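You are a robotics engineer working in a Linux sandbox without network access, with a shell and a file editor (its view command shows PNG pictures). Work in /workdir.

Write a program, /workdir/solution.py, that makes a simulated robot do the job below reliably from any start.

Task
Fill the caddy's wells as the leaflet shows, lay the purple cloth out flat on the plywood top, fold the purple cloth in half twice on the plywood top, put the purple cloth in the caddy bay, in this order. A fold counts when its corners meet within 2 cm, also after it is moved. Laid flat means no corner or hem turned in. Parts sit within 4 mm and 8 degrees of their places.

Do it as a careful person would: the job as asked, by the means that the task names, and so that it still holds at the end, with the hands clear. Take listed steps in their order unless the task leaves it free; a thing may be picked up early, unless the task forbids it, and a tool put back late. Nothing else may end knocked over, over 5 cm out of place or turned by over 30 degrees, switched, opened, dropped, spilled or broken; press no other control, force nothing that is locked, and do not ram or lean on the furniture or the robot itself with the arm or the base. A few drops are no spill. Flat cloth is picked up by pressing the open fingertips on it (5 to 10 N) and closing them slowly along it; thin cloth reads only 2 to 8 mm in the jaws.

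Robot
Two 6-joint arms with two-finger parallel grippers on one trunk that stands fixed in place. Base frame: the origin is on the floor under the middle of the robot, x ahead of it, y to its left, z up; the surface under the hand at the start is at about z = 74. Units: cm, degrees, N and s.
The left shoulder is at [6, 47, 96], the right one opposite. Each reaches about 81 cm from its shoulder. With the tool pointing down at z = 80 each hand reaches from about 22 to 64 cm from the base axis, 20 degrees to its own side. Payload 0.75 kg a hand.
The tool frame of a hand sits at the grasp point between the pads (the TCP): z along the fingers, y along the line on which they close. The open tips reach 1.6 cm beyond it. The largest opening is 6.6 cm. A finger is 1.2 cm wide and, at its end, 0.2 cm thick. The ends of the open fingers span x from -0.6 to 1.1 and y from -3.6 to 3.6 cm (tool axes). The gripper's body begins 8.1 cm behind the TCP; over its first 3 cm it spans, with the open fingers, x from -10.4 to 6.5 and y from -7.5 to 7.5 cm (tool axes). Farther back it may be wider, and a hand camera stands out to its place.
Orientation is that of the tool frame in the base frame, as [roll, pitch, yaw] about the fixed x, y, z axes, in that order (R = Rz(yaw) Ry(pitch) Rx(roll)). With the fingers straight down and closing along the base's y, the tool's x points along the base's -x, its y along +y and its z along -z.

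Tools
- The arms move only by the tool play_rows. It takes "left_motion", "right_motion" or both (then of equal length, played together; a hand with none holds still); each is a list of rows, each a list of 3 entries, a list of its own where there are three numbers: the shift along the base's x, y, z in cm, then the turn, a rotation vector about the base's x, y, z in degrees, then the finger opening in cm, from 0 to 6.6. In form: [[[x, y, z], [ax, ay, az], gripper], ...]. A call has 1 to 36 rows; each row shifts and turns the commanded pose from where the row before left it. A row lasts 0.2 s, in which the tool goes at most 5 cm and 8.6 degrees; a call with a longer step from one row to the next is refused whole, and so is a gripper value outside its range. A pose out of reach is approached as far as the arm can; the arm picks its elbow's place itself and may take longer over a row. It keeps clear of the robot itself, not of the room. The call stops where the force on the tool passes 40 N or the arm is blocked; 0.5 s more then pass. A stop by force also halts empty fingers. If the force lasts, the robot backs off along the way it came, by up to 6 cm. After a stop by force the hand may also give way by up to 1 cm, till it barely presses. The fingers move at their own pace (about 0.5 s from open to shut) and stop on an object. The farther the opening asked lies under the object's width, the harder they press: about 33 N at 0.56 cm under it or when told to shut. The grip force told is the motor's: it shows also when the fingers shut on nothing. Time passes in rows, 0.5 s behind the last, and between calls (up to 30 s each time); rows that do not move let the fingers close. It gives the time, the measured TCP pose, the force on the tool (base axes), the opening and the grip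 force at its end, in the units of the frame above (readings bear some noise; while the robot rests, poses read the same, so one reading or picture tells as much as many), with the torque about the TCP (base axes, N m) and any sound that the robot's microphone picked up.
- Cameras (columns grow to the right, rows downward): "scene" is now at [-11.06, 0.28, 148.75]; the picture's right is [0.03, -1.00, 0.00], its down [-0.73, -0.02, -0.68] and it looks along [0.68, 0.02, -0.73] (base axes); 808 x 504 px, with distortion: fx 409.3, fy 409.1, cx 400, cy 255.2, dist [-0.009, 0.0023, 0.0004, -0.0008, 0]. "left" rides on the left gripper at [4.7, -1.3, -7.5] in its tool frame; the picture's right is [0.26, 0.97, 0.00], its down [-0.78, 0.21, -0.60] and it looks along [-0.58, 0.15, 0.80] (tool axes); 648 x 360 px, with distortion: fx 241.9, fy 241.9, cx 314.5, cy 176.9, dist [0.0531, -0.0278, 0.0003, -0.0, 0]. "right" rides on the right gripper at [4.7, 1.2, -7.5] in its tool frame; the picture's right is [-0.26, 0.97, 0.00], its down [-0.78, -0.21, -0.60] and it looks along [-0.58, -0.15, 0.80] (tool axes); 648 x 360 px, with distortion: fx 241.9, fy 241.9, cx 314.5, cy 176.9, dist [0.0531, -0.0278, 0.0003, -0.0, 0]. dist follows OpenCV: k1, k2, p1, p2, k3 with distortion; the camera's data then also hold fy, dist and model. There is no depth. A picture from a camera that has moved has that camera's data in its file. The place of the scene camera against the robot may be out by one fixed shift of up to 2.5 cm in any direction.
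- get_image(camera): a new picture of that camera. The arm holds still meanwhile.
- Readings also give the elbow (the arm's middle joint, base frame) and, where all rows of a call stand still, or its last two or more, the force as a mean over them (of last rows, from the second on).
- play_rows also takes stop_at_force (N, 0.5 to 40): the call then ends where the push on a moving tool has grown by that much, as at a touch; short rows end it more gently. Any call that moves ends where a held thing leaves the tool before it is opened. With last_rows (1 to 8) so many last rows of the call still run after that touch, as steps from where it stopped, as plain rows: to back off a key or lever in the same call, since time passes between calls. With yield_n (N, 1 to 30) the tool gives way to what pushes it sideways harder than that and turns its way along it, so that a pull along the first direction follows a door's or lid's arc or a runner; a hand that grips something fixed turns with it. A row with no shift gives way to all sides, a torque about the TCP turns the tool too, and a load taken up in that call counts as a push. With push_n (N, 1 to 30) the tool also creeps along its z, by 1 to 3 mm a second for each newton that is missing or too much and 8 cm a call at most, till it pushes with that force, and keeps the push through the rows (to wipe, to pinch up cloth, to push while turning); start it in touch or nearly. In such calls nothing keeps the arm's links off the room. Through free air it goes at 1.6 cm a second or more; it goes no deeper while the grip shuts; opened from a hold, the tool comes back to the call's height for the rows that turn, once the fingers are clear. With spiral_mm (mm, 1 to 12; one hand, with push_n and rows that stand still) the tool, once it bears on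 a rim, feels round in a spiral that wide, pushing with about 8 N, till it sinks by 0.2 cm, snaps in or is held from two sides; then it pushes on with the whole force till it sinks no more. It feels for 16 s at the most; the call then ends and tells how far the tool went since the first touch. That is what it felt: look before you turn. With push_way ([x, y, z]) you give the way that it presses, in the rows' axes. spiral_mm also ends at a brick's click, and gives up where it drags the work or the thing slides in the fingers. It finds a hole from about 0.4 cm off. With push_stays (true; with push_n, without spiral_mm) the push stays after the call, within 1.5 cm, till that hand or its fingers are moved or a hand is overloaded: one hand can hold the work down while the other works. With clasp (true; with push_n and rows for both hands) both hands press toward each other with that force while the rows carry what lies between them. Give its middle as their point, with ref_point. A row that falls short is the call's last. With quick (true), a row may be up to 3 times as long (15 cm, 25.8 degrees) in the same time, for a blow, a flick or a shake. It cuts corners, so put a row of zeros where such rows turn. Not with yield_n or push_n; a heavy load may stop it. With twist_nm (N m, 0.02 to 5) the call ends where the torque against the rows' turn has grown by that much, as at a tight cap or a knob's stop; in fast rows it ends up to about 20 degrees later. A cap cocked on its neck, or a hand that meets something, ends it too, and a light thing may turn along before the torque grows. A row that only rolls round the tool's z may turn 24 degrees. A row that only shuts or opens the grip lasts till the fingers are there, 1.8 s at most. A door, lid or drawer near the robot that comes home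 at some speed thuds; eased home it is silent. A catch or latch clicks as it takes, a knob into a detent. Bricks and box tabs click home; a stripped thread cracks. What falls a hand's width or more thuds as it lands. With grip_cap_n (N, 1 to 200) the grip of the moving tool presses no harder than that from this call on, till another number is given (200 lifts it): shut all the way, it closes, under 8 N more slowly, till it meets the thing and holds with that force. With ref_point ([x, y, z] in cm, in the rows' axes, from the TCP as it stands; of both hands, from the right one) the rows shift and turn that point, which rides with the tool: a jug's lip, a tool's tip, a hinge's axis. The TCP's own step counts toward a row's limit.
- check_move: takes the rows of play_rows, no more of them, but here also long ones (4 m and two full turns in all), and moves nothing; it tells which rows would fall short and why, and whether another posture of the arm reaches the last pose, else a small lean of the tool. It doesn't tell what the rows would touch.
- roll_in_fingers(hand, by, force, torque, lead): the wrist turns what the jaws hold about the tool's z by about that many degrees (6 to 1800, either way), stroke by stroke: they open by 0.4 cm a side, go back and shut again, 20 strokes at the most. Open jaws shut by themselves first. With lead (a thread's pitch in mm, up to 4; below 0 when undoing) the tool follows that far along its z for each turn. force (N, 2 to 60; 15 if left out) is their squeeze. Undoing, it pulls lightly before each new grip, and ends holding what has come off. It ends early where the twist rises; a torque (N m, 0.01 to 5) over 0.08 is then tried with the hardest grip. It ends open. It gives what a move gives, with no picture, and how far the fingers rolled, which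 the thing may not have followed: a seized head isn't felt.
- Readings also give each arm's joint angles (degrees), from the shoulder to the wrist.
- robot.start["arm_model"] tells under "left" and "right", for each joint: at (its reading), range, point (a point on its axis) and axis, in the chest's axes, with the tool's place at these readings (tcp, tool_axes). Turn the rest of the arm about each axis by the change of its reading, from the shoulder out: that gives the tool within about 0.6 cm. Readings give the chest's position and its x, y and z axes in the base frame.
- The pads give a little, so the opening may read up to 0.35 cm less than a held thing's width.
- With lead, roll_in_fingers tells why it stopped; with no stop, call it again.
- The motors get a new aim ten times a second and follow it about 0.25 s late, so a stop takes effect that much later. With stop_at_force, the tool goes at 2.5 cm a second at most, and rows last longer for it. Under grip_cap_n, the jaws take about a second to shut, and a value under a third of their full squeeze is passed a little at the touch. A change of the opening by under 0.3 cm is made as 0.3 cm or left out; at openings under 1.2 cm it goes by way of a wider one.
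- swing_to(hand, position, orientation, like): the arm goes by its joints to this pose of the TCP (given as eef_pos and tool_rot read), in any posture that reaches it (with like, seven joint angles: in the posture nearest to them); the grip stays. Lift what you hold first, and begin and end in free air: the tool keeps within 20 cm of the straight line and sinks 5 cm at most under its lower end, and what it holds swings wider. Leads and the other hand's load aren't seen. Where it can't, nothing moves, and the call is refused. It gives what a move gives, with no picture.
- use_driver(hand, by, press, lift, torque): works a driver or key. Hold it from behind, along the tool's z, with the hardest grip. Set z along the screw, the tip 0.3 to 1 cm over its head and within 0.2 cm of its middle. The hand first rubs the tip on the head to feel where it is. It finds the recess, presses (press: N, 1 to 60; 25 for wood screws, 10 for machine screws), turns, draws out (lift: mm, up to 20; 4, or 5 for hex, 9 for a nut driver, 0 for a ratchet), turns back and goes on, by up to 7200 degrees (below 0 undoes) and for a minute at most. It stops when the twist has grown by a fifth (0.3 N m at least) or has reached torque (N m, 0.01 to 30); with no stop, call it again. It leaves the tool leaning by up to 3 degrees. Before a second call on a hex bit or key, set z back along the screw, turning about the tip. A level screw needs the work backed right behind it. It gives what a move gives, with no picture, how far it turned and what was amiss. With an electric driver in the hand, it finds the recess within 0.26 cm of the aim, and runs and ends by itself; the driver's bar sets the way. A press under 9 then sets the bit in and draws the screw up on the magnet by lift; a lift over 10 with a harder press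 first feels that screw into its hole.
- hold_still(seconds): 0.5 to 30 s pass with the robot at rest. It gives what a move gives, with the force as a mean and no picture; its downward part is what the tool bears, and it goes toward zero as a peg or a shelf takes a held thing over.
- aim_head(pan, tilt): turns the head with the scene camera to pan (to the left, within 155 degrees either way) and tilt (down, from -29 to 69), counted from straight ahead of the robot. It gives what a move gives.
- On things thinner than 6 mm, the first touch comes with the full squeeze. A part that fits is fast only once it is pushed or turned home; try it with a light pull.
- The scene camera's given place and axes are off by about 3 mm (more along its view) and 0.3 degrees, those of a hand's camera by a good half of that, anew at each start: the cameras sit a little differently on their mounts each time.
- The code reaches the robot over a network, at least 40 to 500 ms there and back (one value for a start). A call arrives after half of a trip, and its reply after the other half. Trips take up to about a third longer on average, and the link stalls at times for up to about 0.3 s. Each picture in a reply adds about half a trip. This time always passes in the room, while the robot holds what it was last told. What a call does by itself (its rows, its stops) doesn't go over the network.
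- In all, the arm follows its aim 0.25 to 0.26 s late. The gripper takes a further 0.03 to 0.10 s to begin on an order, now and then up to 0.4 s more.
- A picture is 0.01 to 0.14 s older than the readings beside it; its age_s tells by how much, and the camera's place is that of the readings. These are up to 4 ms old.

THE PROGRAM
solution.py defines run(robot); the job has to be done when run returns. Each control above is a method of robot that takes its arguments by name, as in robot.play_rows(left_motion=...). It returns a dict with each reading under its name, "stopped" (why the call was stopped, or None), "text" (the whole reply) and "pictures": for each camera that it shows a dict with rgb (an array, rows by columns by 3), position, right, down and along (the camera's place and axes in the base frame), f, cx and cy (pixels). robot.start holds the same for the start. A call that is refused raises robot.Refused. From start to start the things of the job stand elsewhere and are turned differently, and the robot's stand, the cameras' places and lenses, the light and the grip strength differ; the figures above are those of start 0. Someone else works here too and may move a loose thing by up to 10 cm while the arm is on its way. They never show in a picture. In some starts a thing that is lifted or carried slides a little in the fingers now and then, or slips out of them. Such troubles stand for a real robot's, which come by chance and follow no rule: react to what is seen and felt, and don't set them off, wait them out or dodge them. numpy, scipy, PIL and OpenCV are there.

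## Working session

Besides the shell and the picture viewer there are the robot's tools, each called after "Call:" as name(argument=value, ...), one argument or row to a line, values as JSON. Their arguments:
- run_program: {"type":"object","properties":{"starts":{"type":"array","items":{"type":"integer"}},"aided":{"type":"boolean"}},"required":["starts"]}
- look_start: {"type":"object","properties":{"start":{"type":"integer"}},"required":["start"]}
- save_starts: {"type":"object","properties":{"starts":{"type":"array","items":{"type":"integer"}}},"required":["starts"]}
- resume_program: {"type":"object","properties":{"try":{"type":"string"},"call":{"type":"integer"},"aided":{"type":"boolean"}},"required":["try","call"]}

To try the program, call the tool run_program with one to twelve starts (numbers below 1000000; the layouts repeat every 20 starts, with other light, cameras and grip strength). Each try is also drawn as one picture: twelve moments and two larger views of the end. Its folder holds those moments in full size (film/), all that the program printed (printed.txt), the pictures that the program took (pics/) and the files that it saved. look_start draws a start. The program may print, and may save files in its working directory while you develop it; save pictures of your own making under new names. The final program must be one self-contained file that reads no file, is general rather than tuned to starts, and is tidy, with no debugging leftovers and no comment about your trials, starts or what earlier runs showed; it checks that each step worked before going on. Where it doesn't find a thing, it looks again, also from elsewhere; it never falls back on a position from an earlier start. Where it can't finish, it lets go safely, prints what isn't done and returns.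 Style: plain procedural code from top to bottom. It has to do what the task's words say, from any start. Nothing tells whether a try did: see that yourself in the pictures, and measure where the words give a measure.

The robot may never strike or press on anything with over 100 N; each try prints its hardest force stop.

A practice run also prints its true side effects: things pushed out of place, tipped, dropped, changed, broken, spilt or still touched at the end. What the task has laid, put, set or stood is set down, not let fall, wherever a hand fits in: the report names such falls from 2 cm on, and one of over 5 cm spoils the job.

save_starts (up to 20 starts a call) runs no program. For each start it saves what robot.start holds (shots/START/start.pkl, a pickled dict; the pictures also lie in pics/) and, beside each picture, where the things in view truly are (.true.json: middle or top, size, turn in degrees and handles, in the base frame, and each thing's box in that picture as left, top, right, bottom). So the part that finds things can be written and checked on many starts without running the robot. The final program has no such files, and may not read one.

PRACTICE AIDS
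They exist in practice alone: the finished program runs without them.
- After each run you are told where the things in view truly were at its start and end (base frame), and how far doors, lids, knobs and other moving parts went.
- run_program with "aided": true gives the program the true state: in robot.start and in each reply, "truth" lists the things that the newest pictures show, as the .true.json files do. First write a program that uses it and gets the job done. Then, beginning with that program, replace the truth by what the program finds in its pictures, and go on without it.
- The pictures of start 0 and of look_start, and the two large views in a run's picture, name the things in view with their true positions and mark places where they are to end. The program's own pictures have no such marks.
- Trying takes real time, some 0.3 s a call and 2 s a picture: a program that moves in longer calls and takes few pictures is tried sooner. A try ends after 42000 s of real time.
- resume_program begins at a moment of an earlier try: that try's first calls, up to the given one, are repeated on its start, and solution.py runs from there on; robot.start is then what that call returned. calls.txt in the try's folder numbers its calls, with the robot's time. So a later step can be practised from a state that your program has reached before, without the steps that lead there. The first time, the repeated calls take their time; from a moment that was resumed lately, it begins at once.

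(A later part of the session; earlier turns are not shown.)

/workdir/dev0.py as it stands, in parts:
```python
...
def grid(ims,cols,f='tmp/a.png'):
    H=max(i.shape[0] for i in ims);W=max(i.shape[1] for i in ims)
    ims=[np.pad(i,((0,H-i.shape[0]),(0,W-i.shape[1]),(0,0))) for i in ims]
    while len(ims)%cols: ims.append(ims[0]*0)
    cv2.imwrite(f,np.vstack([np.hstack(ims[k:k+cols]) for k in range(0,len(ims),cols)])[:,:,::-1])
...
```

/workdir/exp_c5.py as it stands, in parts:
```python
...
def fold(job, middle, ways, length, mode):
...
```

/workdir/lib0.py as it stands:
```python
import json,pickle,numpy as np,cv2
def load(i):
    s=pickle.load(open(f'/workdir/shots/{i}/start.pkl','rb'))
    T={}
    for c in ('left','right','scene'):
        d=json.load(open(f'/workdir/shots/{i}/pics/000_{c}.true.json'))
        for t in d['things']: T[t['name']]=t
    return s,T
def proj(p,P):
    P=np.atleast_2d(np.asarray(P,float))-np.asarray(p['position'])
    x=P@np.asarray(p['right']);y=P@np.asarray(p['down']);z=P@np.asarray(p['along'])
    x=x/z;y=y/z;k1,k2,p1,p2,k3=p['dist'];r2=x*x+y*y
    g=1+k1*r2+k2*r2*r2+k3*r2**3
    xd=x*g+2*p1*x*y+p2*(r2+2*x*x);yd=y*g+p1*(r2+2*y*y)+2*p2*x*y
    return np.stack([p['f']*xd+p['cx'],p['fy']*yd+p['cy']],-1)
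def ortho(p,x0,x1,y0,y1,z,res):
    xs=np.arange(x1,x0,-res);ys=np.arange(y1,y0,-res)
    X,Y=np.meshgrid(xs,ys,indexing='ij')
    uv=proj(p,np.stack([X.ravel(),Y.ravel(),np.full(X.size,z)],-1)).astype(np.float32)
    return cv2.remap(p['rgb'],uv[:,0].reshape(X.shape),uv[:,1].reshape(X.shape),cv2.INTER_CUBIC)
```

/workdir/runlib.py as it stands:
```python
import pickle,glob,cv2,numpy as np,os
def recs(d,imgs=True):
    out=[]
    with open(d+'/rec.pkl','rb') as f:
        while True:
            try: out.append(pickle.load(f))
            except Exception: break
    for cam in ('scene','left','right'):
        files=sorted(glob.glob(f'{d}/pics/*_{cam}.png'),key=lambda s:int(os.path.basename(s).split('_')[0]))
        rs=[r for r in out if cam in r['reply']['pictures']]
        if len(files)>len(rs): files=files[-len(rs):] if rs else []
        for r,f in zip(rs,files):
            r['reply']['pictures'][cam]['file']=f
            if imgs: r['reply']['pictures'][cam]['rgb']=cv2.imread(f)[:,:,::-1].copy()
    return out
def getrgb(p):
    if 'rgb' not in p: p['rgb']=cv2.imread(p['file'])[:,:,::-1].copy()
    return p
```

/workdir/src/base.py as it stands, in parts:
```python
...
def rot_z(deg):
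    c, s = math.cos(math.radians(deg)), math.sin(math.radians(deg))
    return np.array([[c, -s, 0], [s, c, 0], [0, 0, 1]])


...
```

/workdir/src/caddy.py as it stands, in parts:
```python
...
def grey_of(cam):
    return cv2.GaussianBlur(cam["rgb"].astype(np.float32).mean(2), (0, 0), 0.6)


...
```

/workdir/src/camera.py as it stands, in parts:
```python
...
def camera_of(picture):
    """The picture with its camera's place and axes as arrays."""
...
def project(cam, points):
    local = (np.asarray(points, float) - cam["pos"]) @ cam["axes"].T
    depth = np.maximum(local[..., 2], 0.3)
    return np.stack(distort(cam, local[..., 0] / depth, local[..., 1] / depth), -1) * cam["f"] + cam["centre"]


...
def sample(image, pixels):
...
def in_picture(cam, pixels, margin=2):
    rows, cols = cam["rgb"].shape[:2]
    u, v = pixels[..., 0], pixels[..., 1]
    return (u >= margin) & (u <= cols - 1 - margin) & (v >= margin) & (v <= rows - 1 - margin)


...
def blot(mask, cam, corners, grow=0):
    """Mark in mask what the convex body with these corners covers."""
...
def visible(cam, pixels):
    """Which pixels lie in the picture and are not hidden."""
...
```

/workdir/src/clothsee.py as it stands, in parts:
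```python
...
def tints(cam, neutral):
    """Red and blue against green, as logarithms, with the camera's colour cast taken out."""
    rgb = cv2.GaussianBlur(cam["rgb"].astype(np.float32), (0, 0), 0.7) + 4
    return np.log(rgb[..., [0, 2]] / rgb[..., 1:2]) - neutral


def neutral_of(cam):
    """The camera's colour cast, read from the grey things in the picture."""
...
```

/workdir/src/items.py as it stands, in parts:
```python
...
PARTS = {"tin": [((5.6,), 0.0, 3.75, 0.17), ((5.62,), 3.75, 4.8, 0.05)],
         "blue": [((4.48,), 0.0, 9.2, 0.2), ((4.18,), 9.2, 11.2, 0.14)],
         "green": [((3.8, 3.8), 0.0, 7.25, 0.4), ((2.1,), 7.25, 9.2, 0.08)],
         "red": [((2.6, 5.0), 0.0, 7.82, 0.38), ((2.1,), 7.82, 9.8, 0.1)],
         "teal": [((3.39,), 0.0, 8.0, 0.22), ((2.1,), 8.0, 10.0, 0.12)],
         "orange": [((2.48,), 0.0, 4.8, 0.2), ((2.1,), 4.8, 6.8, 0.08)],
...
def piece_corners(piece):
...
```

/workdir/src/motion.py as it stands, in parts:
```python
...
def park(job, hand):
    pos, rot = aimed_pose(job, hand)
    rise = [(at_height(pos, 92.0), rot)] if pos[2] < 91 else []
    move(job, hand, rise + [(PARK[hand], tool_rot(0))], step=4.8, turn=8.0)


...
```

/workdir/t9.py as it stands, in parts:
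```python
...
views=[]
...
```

```bash
cd /workdir && cat > t13.py <<'EOF'
from dev0 import *
import glob
ims=[]
for d in ('010_start2','010_start3','010_start6','010_start4'):
    R=recs('runs/'+d,False)
    r=[r for r in R[1:] if 'scene' in r['reply']['pictures']][0]
    ims.append(getrgb(r['reply']['pictures']['scene'])['rgb'])
grid(ims,2)
EOF
python3 t13.py; python3 -c "
import lib0
s,T=lib0.load(3)
for k,v in T.items(): print(k,{a:b for a,b in v.items() if a!='name'})
"
```

```text
wax tin {'centre': [57.4, -27.3, 76.4], 'size': [5.7, 5.7, 4.8], 'yaw': 2.0, 'tilt': 0, 'foot_top_z': [74.0, 78.8], 'box': [508, 174, 532, 198]}
pocket lube can {'centre': [41.8, -40.7, 79.6], 'size': [4.5, 4.5, 11.2], 'yaw': 141.0, 'tilt': 0, 'foot_top_z': [74.0, 85.2], 'box': [562, 204, 599, 243]}
tyre sealant bottle {'centre': [28.7, -23.2, 78.6], 'size': [3.8, 3.8, 9.2], 'yaw': -77.0, 'tilt': 0, 'foot_top_z': [74.0, 83.2], 'box': [502, 249, 529, 278]}
chrome polish bottle {'centre': [49.5, -27.8, 78.9], 'size': [5.0, 2.6, 9.8], 'yaw': -168.0, 'tilt': 0, 'foot_top_z': [74.0, 83.8], 'box': [515, 185, 537, 218]}
visor spray bottle {'centre': [26.0, -30.8, 79.0], 'size': [3.4, 3.4, 10.0], 'yaw': -125.0, 'tilt': 0, 'foot_top_z': [74.0, 84.0], 'box': [535, 260, 562, 289]}
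touch-up paint bottle {'centre': [44.4, -20.7, 77.4], 'size': [2.5, 2.5, 6.8], 'yaw': -94.0, 'tilt': 0, 'foot_top_z': [74.0, 80.8], 'box': [493, 205, 508, 226]}
spare bulb case {'centre': [27.0, -37.5, 76.9], 'size': [2.2, 4.2, 5.8], 'yaw': 156.0, 'tilt': 0, 'foot_top_z': [74.0, 79.8], 'box': [559, 265, 588, 289]}
purple cloth {'centre': [39.1, 26.7, 76.2], 'corners': [[47.8, 34.9, 76.7], [40.5, 35.3, 74.9], [33.3, 19.0, 74.2], [38.6, 16.0, 75.7]], 'top_z': 80.2, 'own_corners': [[34.0, 25.8, 74.1], [38.4, 16.9, 74.1], [33.3, 25.3, 77.5], [47.1, 34.4, 74.1]], 'lies_open': 0.2, 'box': [302, 188, 369, 243]}
plywood top {'top': [51.0, 5.0, 74.0], 'size': [128.0, 70.0], 'yaw': -90.0}
caddy bay {'top': [29.6, -5.0, 74.4], 'size': [19.6, 19.2], 'yaw': -90.0}
care kit caddy {'centre': [36.0, -5.0, 75.5], 'size': [20.8, 33.2, 3.0], 'yaw': -90.0, 'tilt': 0, 'foot_top_z': [74.0, 77.0], 'box': [398, 188, 484, 291]}
leaflet {'centre': [70.7, 2.0, 87.3], 'size': [42.0, 19.3, 26.5], 'yaw': -83.0, 'tilt': 0, 'foot_top_z': [74.0, 100.5], 'box': [355, 64, 506, 177]}
```

View /workdir/tmp/a.png

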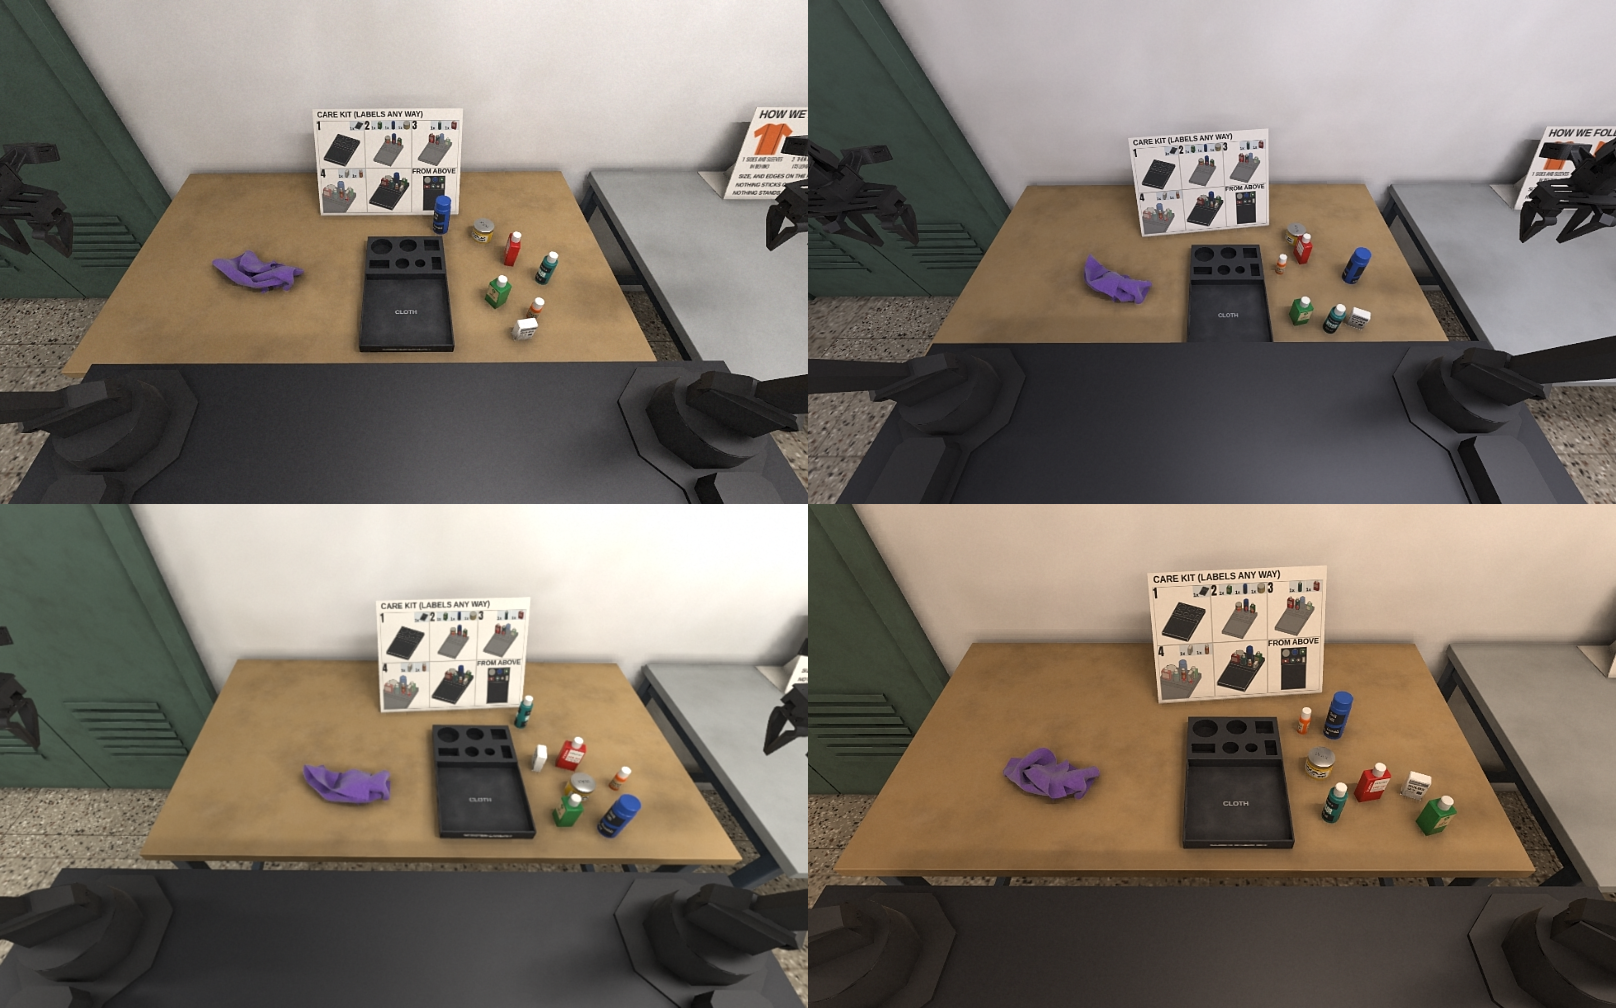

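```bash
cd /workdir
cat t9.py | head -40; python3 - <<'EOF'
import pickle,numpy as np
V=pickle.load(open('/workdir/tmp/views.pkl','rb'))
print(len(V),type(V[0]), [type(x) for x in V[0]] if not isinstance(V[0],dict) else V[0].keys())
EOF
```

```text
exec(open('src/base.py').read()+open('src/camera.py').read()+open('src/caddy.py').read())
import lib0,time
from runlib import *
np.set_printoptions(precision=2,suppress=True,linewidth=200)
for i in range(20):
    s,T=lib0.load(i);cam=camera_of(s['pictures']['scene']);t=time.time()
    c=search_caddy(cam,74.)
    c2,cd,info,n,sh=fit_caddy(cam,c,[.01,.01,1.5,.3,.3,.01,3,3,5],(4,3,2,2))
    print(i,cd['pos']-np.array(T['caddy bay']['top'])-[6.4,0,-.4],round(cd['yaw'],2),(c2['pos']-cam['pos'])[2].round(2),n,round(sh,2),round(time.time()-t,2),end=' | ' if i%2==0 else '\n')
# calibrate run 004 and store item views
import pickle
views=[]
for s in (0,2,6,7,13):
    R=recs(f'runs/004_start{s}',False);T={t['name']:t for r in R for t in r['reply'].get('truth',[])}
    caddy=dict(pos=np.array(T['caddy bay']['top'])+[6.4,0,-.4],yaw=0);h='right'
    p,Rt=reading(R[0]['reply'],h);c=camera_of(getrgb(R[0]['reply']['pictures'][h]));mount=(Rt.T@(c['pos']-p),c['axes']@Rt)
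    err=np.zeros(20);S=[];V=[]
    for r in R:
        if 'right_eef_pos' in r['reply']: last=r['reply']
        if h in r['reply']['pictures']:
            cam=camera_of(getrgb(r['reply']['pictures'][h]));Rt=cam['axes'].T@mount[1];p=cam['pos']-Rt@mount[0];q=inverse(h,p,Rt)
            cam['hidden']=finger_mask(cam,p,Rt,last[h+'_opening']);V.append((cam,q))
            c2,_,info,n,sh=fit_caddy(cam,caddy,[1.5]*3+[4]*3+[1e-3]*3,start=coarse_turn(cam,caddy,7.5))
            if n>150 and sh>0.7:
                W=np.linalg.cholesky(np.linalg.inv(0.3*np.linalg.inv(info+1e-3*np.eye(6))+np.diag([.02]*3+[.05]*3)**2)).T
                S.append((q,c2['pos'],c2['axes'],W))
    err,res=fit_errors(h,err,mount,S);print(s,len(S),err,res.mean().round(1),res.max().round(1))
    for cam,q in V:
        pos,axes=true_camera(h,err,q,mount);views.append((s,dict(cam,pos=pos,axes=axes),T))
pickle.dump(views,open('tmp/views.pkl','wb'))
NAMES={'wax tin':'tin','pocket lube can':'blue','tyre sealant bottle':'green','chrome polish bottle':'red','visor spray bottle':'teal','touch-up paint bottle':'orange','spare bulb case':'white'}
out=[]
for nm in NAMES:
    cand=[]
    for s,cam,T in views:
        c=np.array(T[nm]['centre']);u=project(cam,np.array([c,c+[0,0,T[nm]['size'][2]/2],c-[0,0,T[nm]['size'][2]/2]]));d=np.linalg.norm(c-cam['pos'])
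        if visible(cam,u).all() and in_picture(cam,u,22).all() and (c-cam['pos'])@cam['axes'][2]>5: cand.append((np.linalg.norm(u[1]-u[2]),len(cand),cam,u[0]))
    cand.sort(key=lambda a:-a[0]);col=[]
    for _,_,cam,u in cand[:9:3]:
        col.append(cv2.resize(cv2.getRectSubPix(cam['rgb'],(150,150),tuple(u.astype(float))),(225,225))[:,:,::-1])
150 <class 'tuple'> [<class 'int'>, <class 'dict'>, <class 'dict'>]
```

```bash
cd /workdir && cat > t14.py <<'EOF'
from dev0 import *
NAMES={'wax tin':'tin','pocket lube can':'blue','tyre sealant bottle':'green','chrome polish bottle':'red','visor spray bottle':'teal','touch-up paint bottle':'orange','spare bulb case':'white'}
views=pickle.load(open('tmp/views.pkl','rb'))
out=[]
for k in (0,4):
  for nm in NAMES:
    cand=[]
    for s,cam,T in views:
        c=np.array(T[nm]['centre']);u=project(cam,np.array([c,c+[0,0,T[nm]['size'][2]/2],c-[0,0,T[nm]['size'][2]/2]]))
        if visible(cam,u).all() and in_picture(cam,u,22).all() and (c-cam['pos'])@cam['axes'][2]>5: cand.append((np.linalg.norm(u[1]-u[2]),len(cand),cam,u[0]))
    cand.sort(key=lambda a:-a[0]);_,_,cam,u=cand[k]
    out.append(cv2.resize(cv2.getRectSubPix(cam['rgb'],(130,130),tuple(u.astype(float))),(200,200)))
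# scatter of tints relative to wood
import collections
S=collections.defaultdict(list)
allv=[(camera_of(lib0.load(i)[0]['pictures']['scene']),lib0.load(i)[1],'s') for i in range(20)]+[(c,T,'h') for s,c,T in views[::3]]
for cam,T,kind in allv:
    t=tints(cam,0);L=np.log(grey_of(cam)+4)
    bay=np.array(T['caddy bay']['top']);g=np.stack(np.meshgrid(np.arange(-10,35),np.arange(-45,45),[-.4]),-1).reshape(-1,3)+bay
    p=project(cam,g);ok=visible(cam,p)&((g-cam['pos'])@cam['axes'][2]>5)
    v=np.c_[sample(t,p[ok]),sample(L,p[ok])];v=v[(v[:,0]-v[:,1])>0.3]
    if len(v)<100: continue
    w=np.median(v,0);S['wood'+kind].append(w);S['neutral'+kind].append(np.r_[neutral_of(cam)-w[:2],0]);S['woodsd'+kind].append(np.percentile(np.abs(v-w),90,axis=0))
    for nm,n in NAMES.items():
        if nm not in T: continue
        pos=np.array(T[nm]['centre'])-[0,0,T[nm]['size'][2]/2]
        if (pos-cam['pos'])@cam['axes'][2]<8: continue
        for j,pc in enumerate(PARTS[n]):
            m=np.zeros(L.shape,np.uint8);blot(m,cam,pos+piece_corners(pc)@rot_z(T[nm]['yaw']+90).T)
            if j==0 and len(PARTS[n])>1:
                m2=m*0;blot(m2,cam,pos+piece_corners(PARTS[n][1]));m[m2>0]=0
            m=cv2.erode(m,np.ones((3,3),np.uint8))
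            if 'hidden' in cam: m[cam['hidden']>0]=0
            x=np.c_[t[m>0],L[m>0]]-w
            if len(x)>8: S[n+str(j)].append(x[np.random.choice(len(x),30)])
for k,v in S.items():
    if 'wood' in k or 'neut' in k: print(k,np.mean(v,0),np.std(v,0))
cols={'tin0':(255,220,0),'tin1':(130,130,130),'blue0':(0,0,255),'blue1':(90,90,255),'green0':(0,170,0),'red0':(255,0,0),'teal0':(0,200,200),'orange0':(255,130,0),'white0':(255,0,255),'red1':(0,0,0)}
ims=[]
for a,b in ((0,1),(0,2),(1,2)):
    im=np.full((466,466,3),255,np.uint8)
    for g in np.arange(-2,2.1,.5): cv2.line(im,(int(233+g*100),0),(int(233+g*100),466),(220,220,220) if g else (150,150,150));cv2.line(im,(0,int(233+g*100)),(466,int(233+g*100)),(220,220,220) if g else (150,150,150))
    for k,c in cols.items():
        for x in np.vstack(S[k]): cv2.circle(im,(int(233+x[a]*100),int(233-x[b]*100)),0,c,-1)
    ims.append(im)
top=np.vstack([np.hstack(out[:7]),np.hstack(out[7:])]);bot=np.pad(np.hstack(ims),((0,0),(0,2),(0,0)))
cv2.imwrite('tmp/a.png',np.vstack([top,bot])[:,:,::-1])
EOF
python3 t14.py
```

```text
woods [ 0.2  -0.32  4.76] [0.03 0.04 0.12]
neutrals [-0.18  0.32  0.  ] [0.01 0.01 0.  ]
woodsds [0.03 0.05 0.29] [0.01 0.03 0.05]
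woodh [ 0.2  -0.32  4.78] [0.02 0.05 0.08]
neutralh [-0.16  0.29  0.  ] [0.01 0.02 0.  ]
woodsdh [0.04 0.06 0.31] [0.03 0.02 0.09]
```

View /workdir/tmp/a.png

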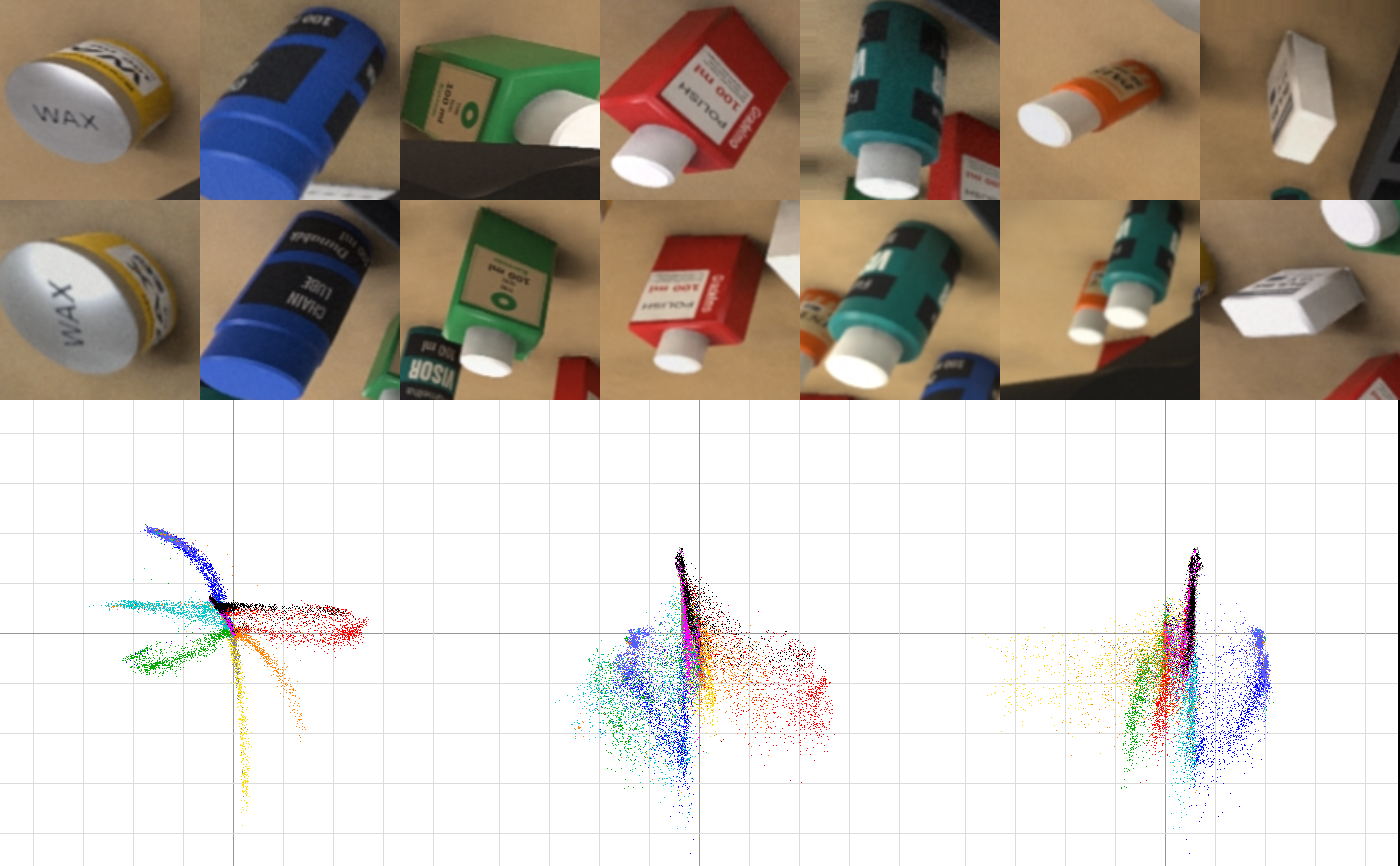

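```bash
cd /workdir; ls; wc -l src/*
```

```text
__pycache__
cv.py
dev0.py
exp_c1.py
exp_c2.py
exp_c3.py
exp_c4.py
exp_c5.py
exp_cal.py
exp_common.py
exp_common2.py
exp_common3.py
exp_common4.py
exp_common5.py
exp_f1.py
exp_f2.py
exp_f3.py
exp_f4.py
exp_f5.py
exp_f6.py
exp_f7.py
exp_f8.py
exp_fine.py
fake.py
fake2.py
fv.py
jobat.py
lib0.py
mk.sh
mkres.py
mont.py
pics
pv.py
runlib.py
runs
sc.py
shots
sm.py
solution.py
src
start0
t1.py
t10.py
t11.py
t12.py
t13.py
t14.py
t2.py
t3.py
t4.py
t5.py
t6.py
t7.py
t8.py
t9.py
tcal.py
tmp
tv.py
    1 src/ORDER
  169 src/base.py
  157 src/caddy.py
   68 src/calib.py
  139 src/camera.py
  114 src/clothsee.py
   44 src/dev.py
  117 src/items.py
  164 src/motion.py
  973 total
```

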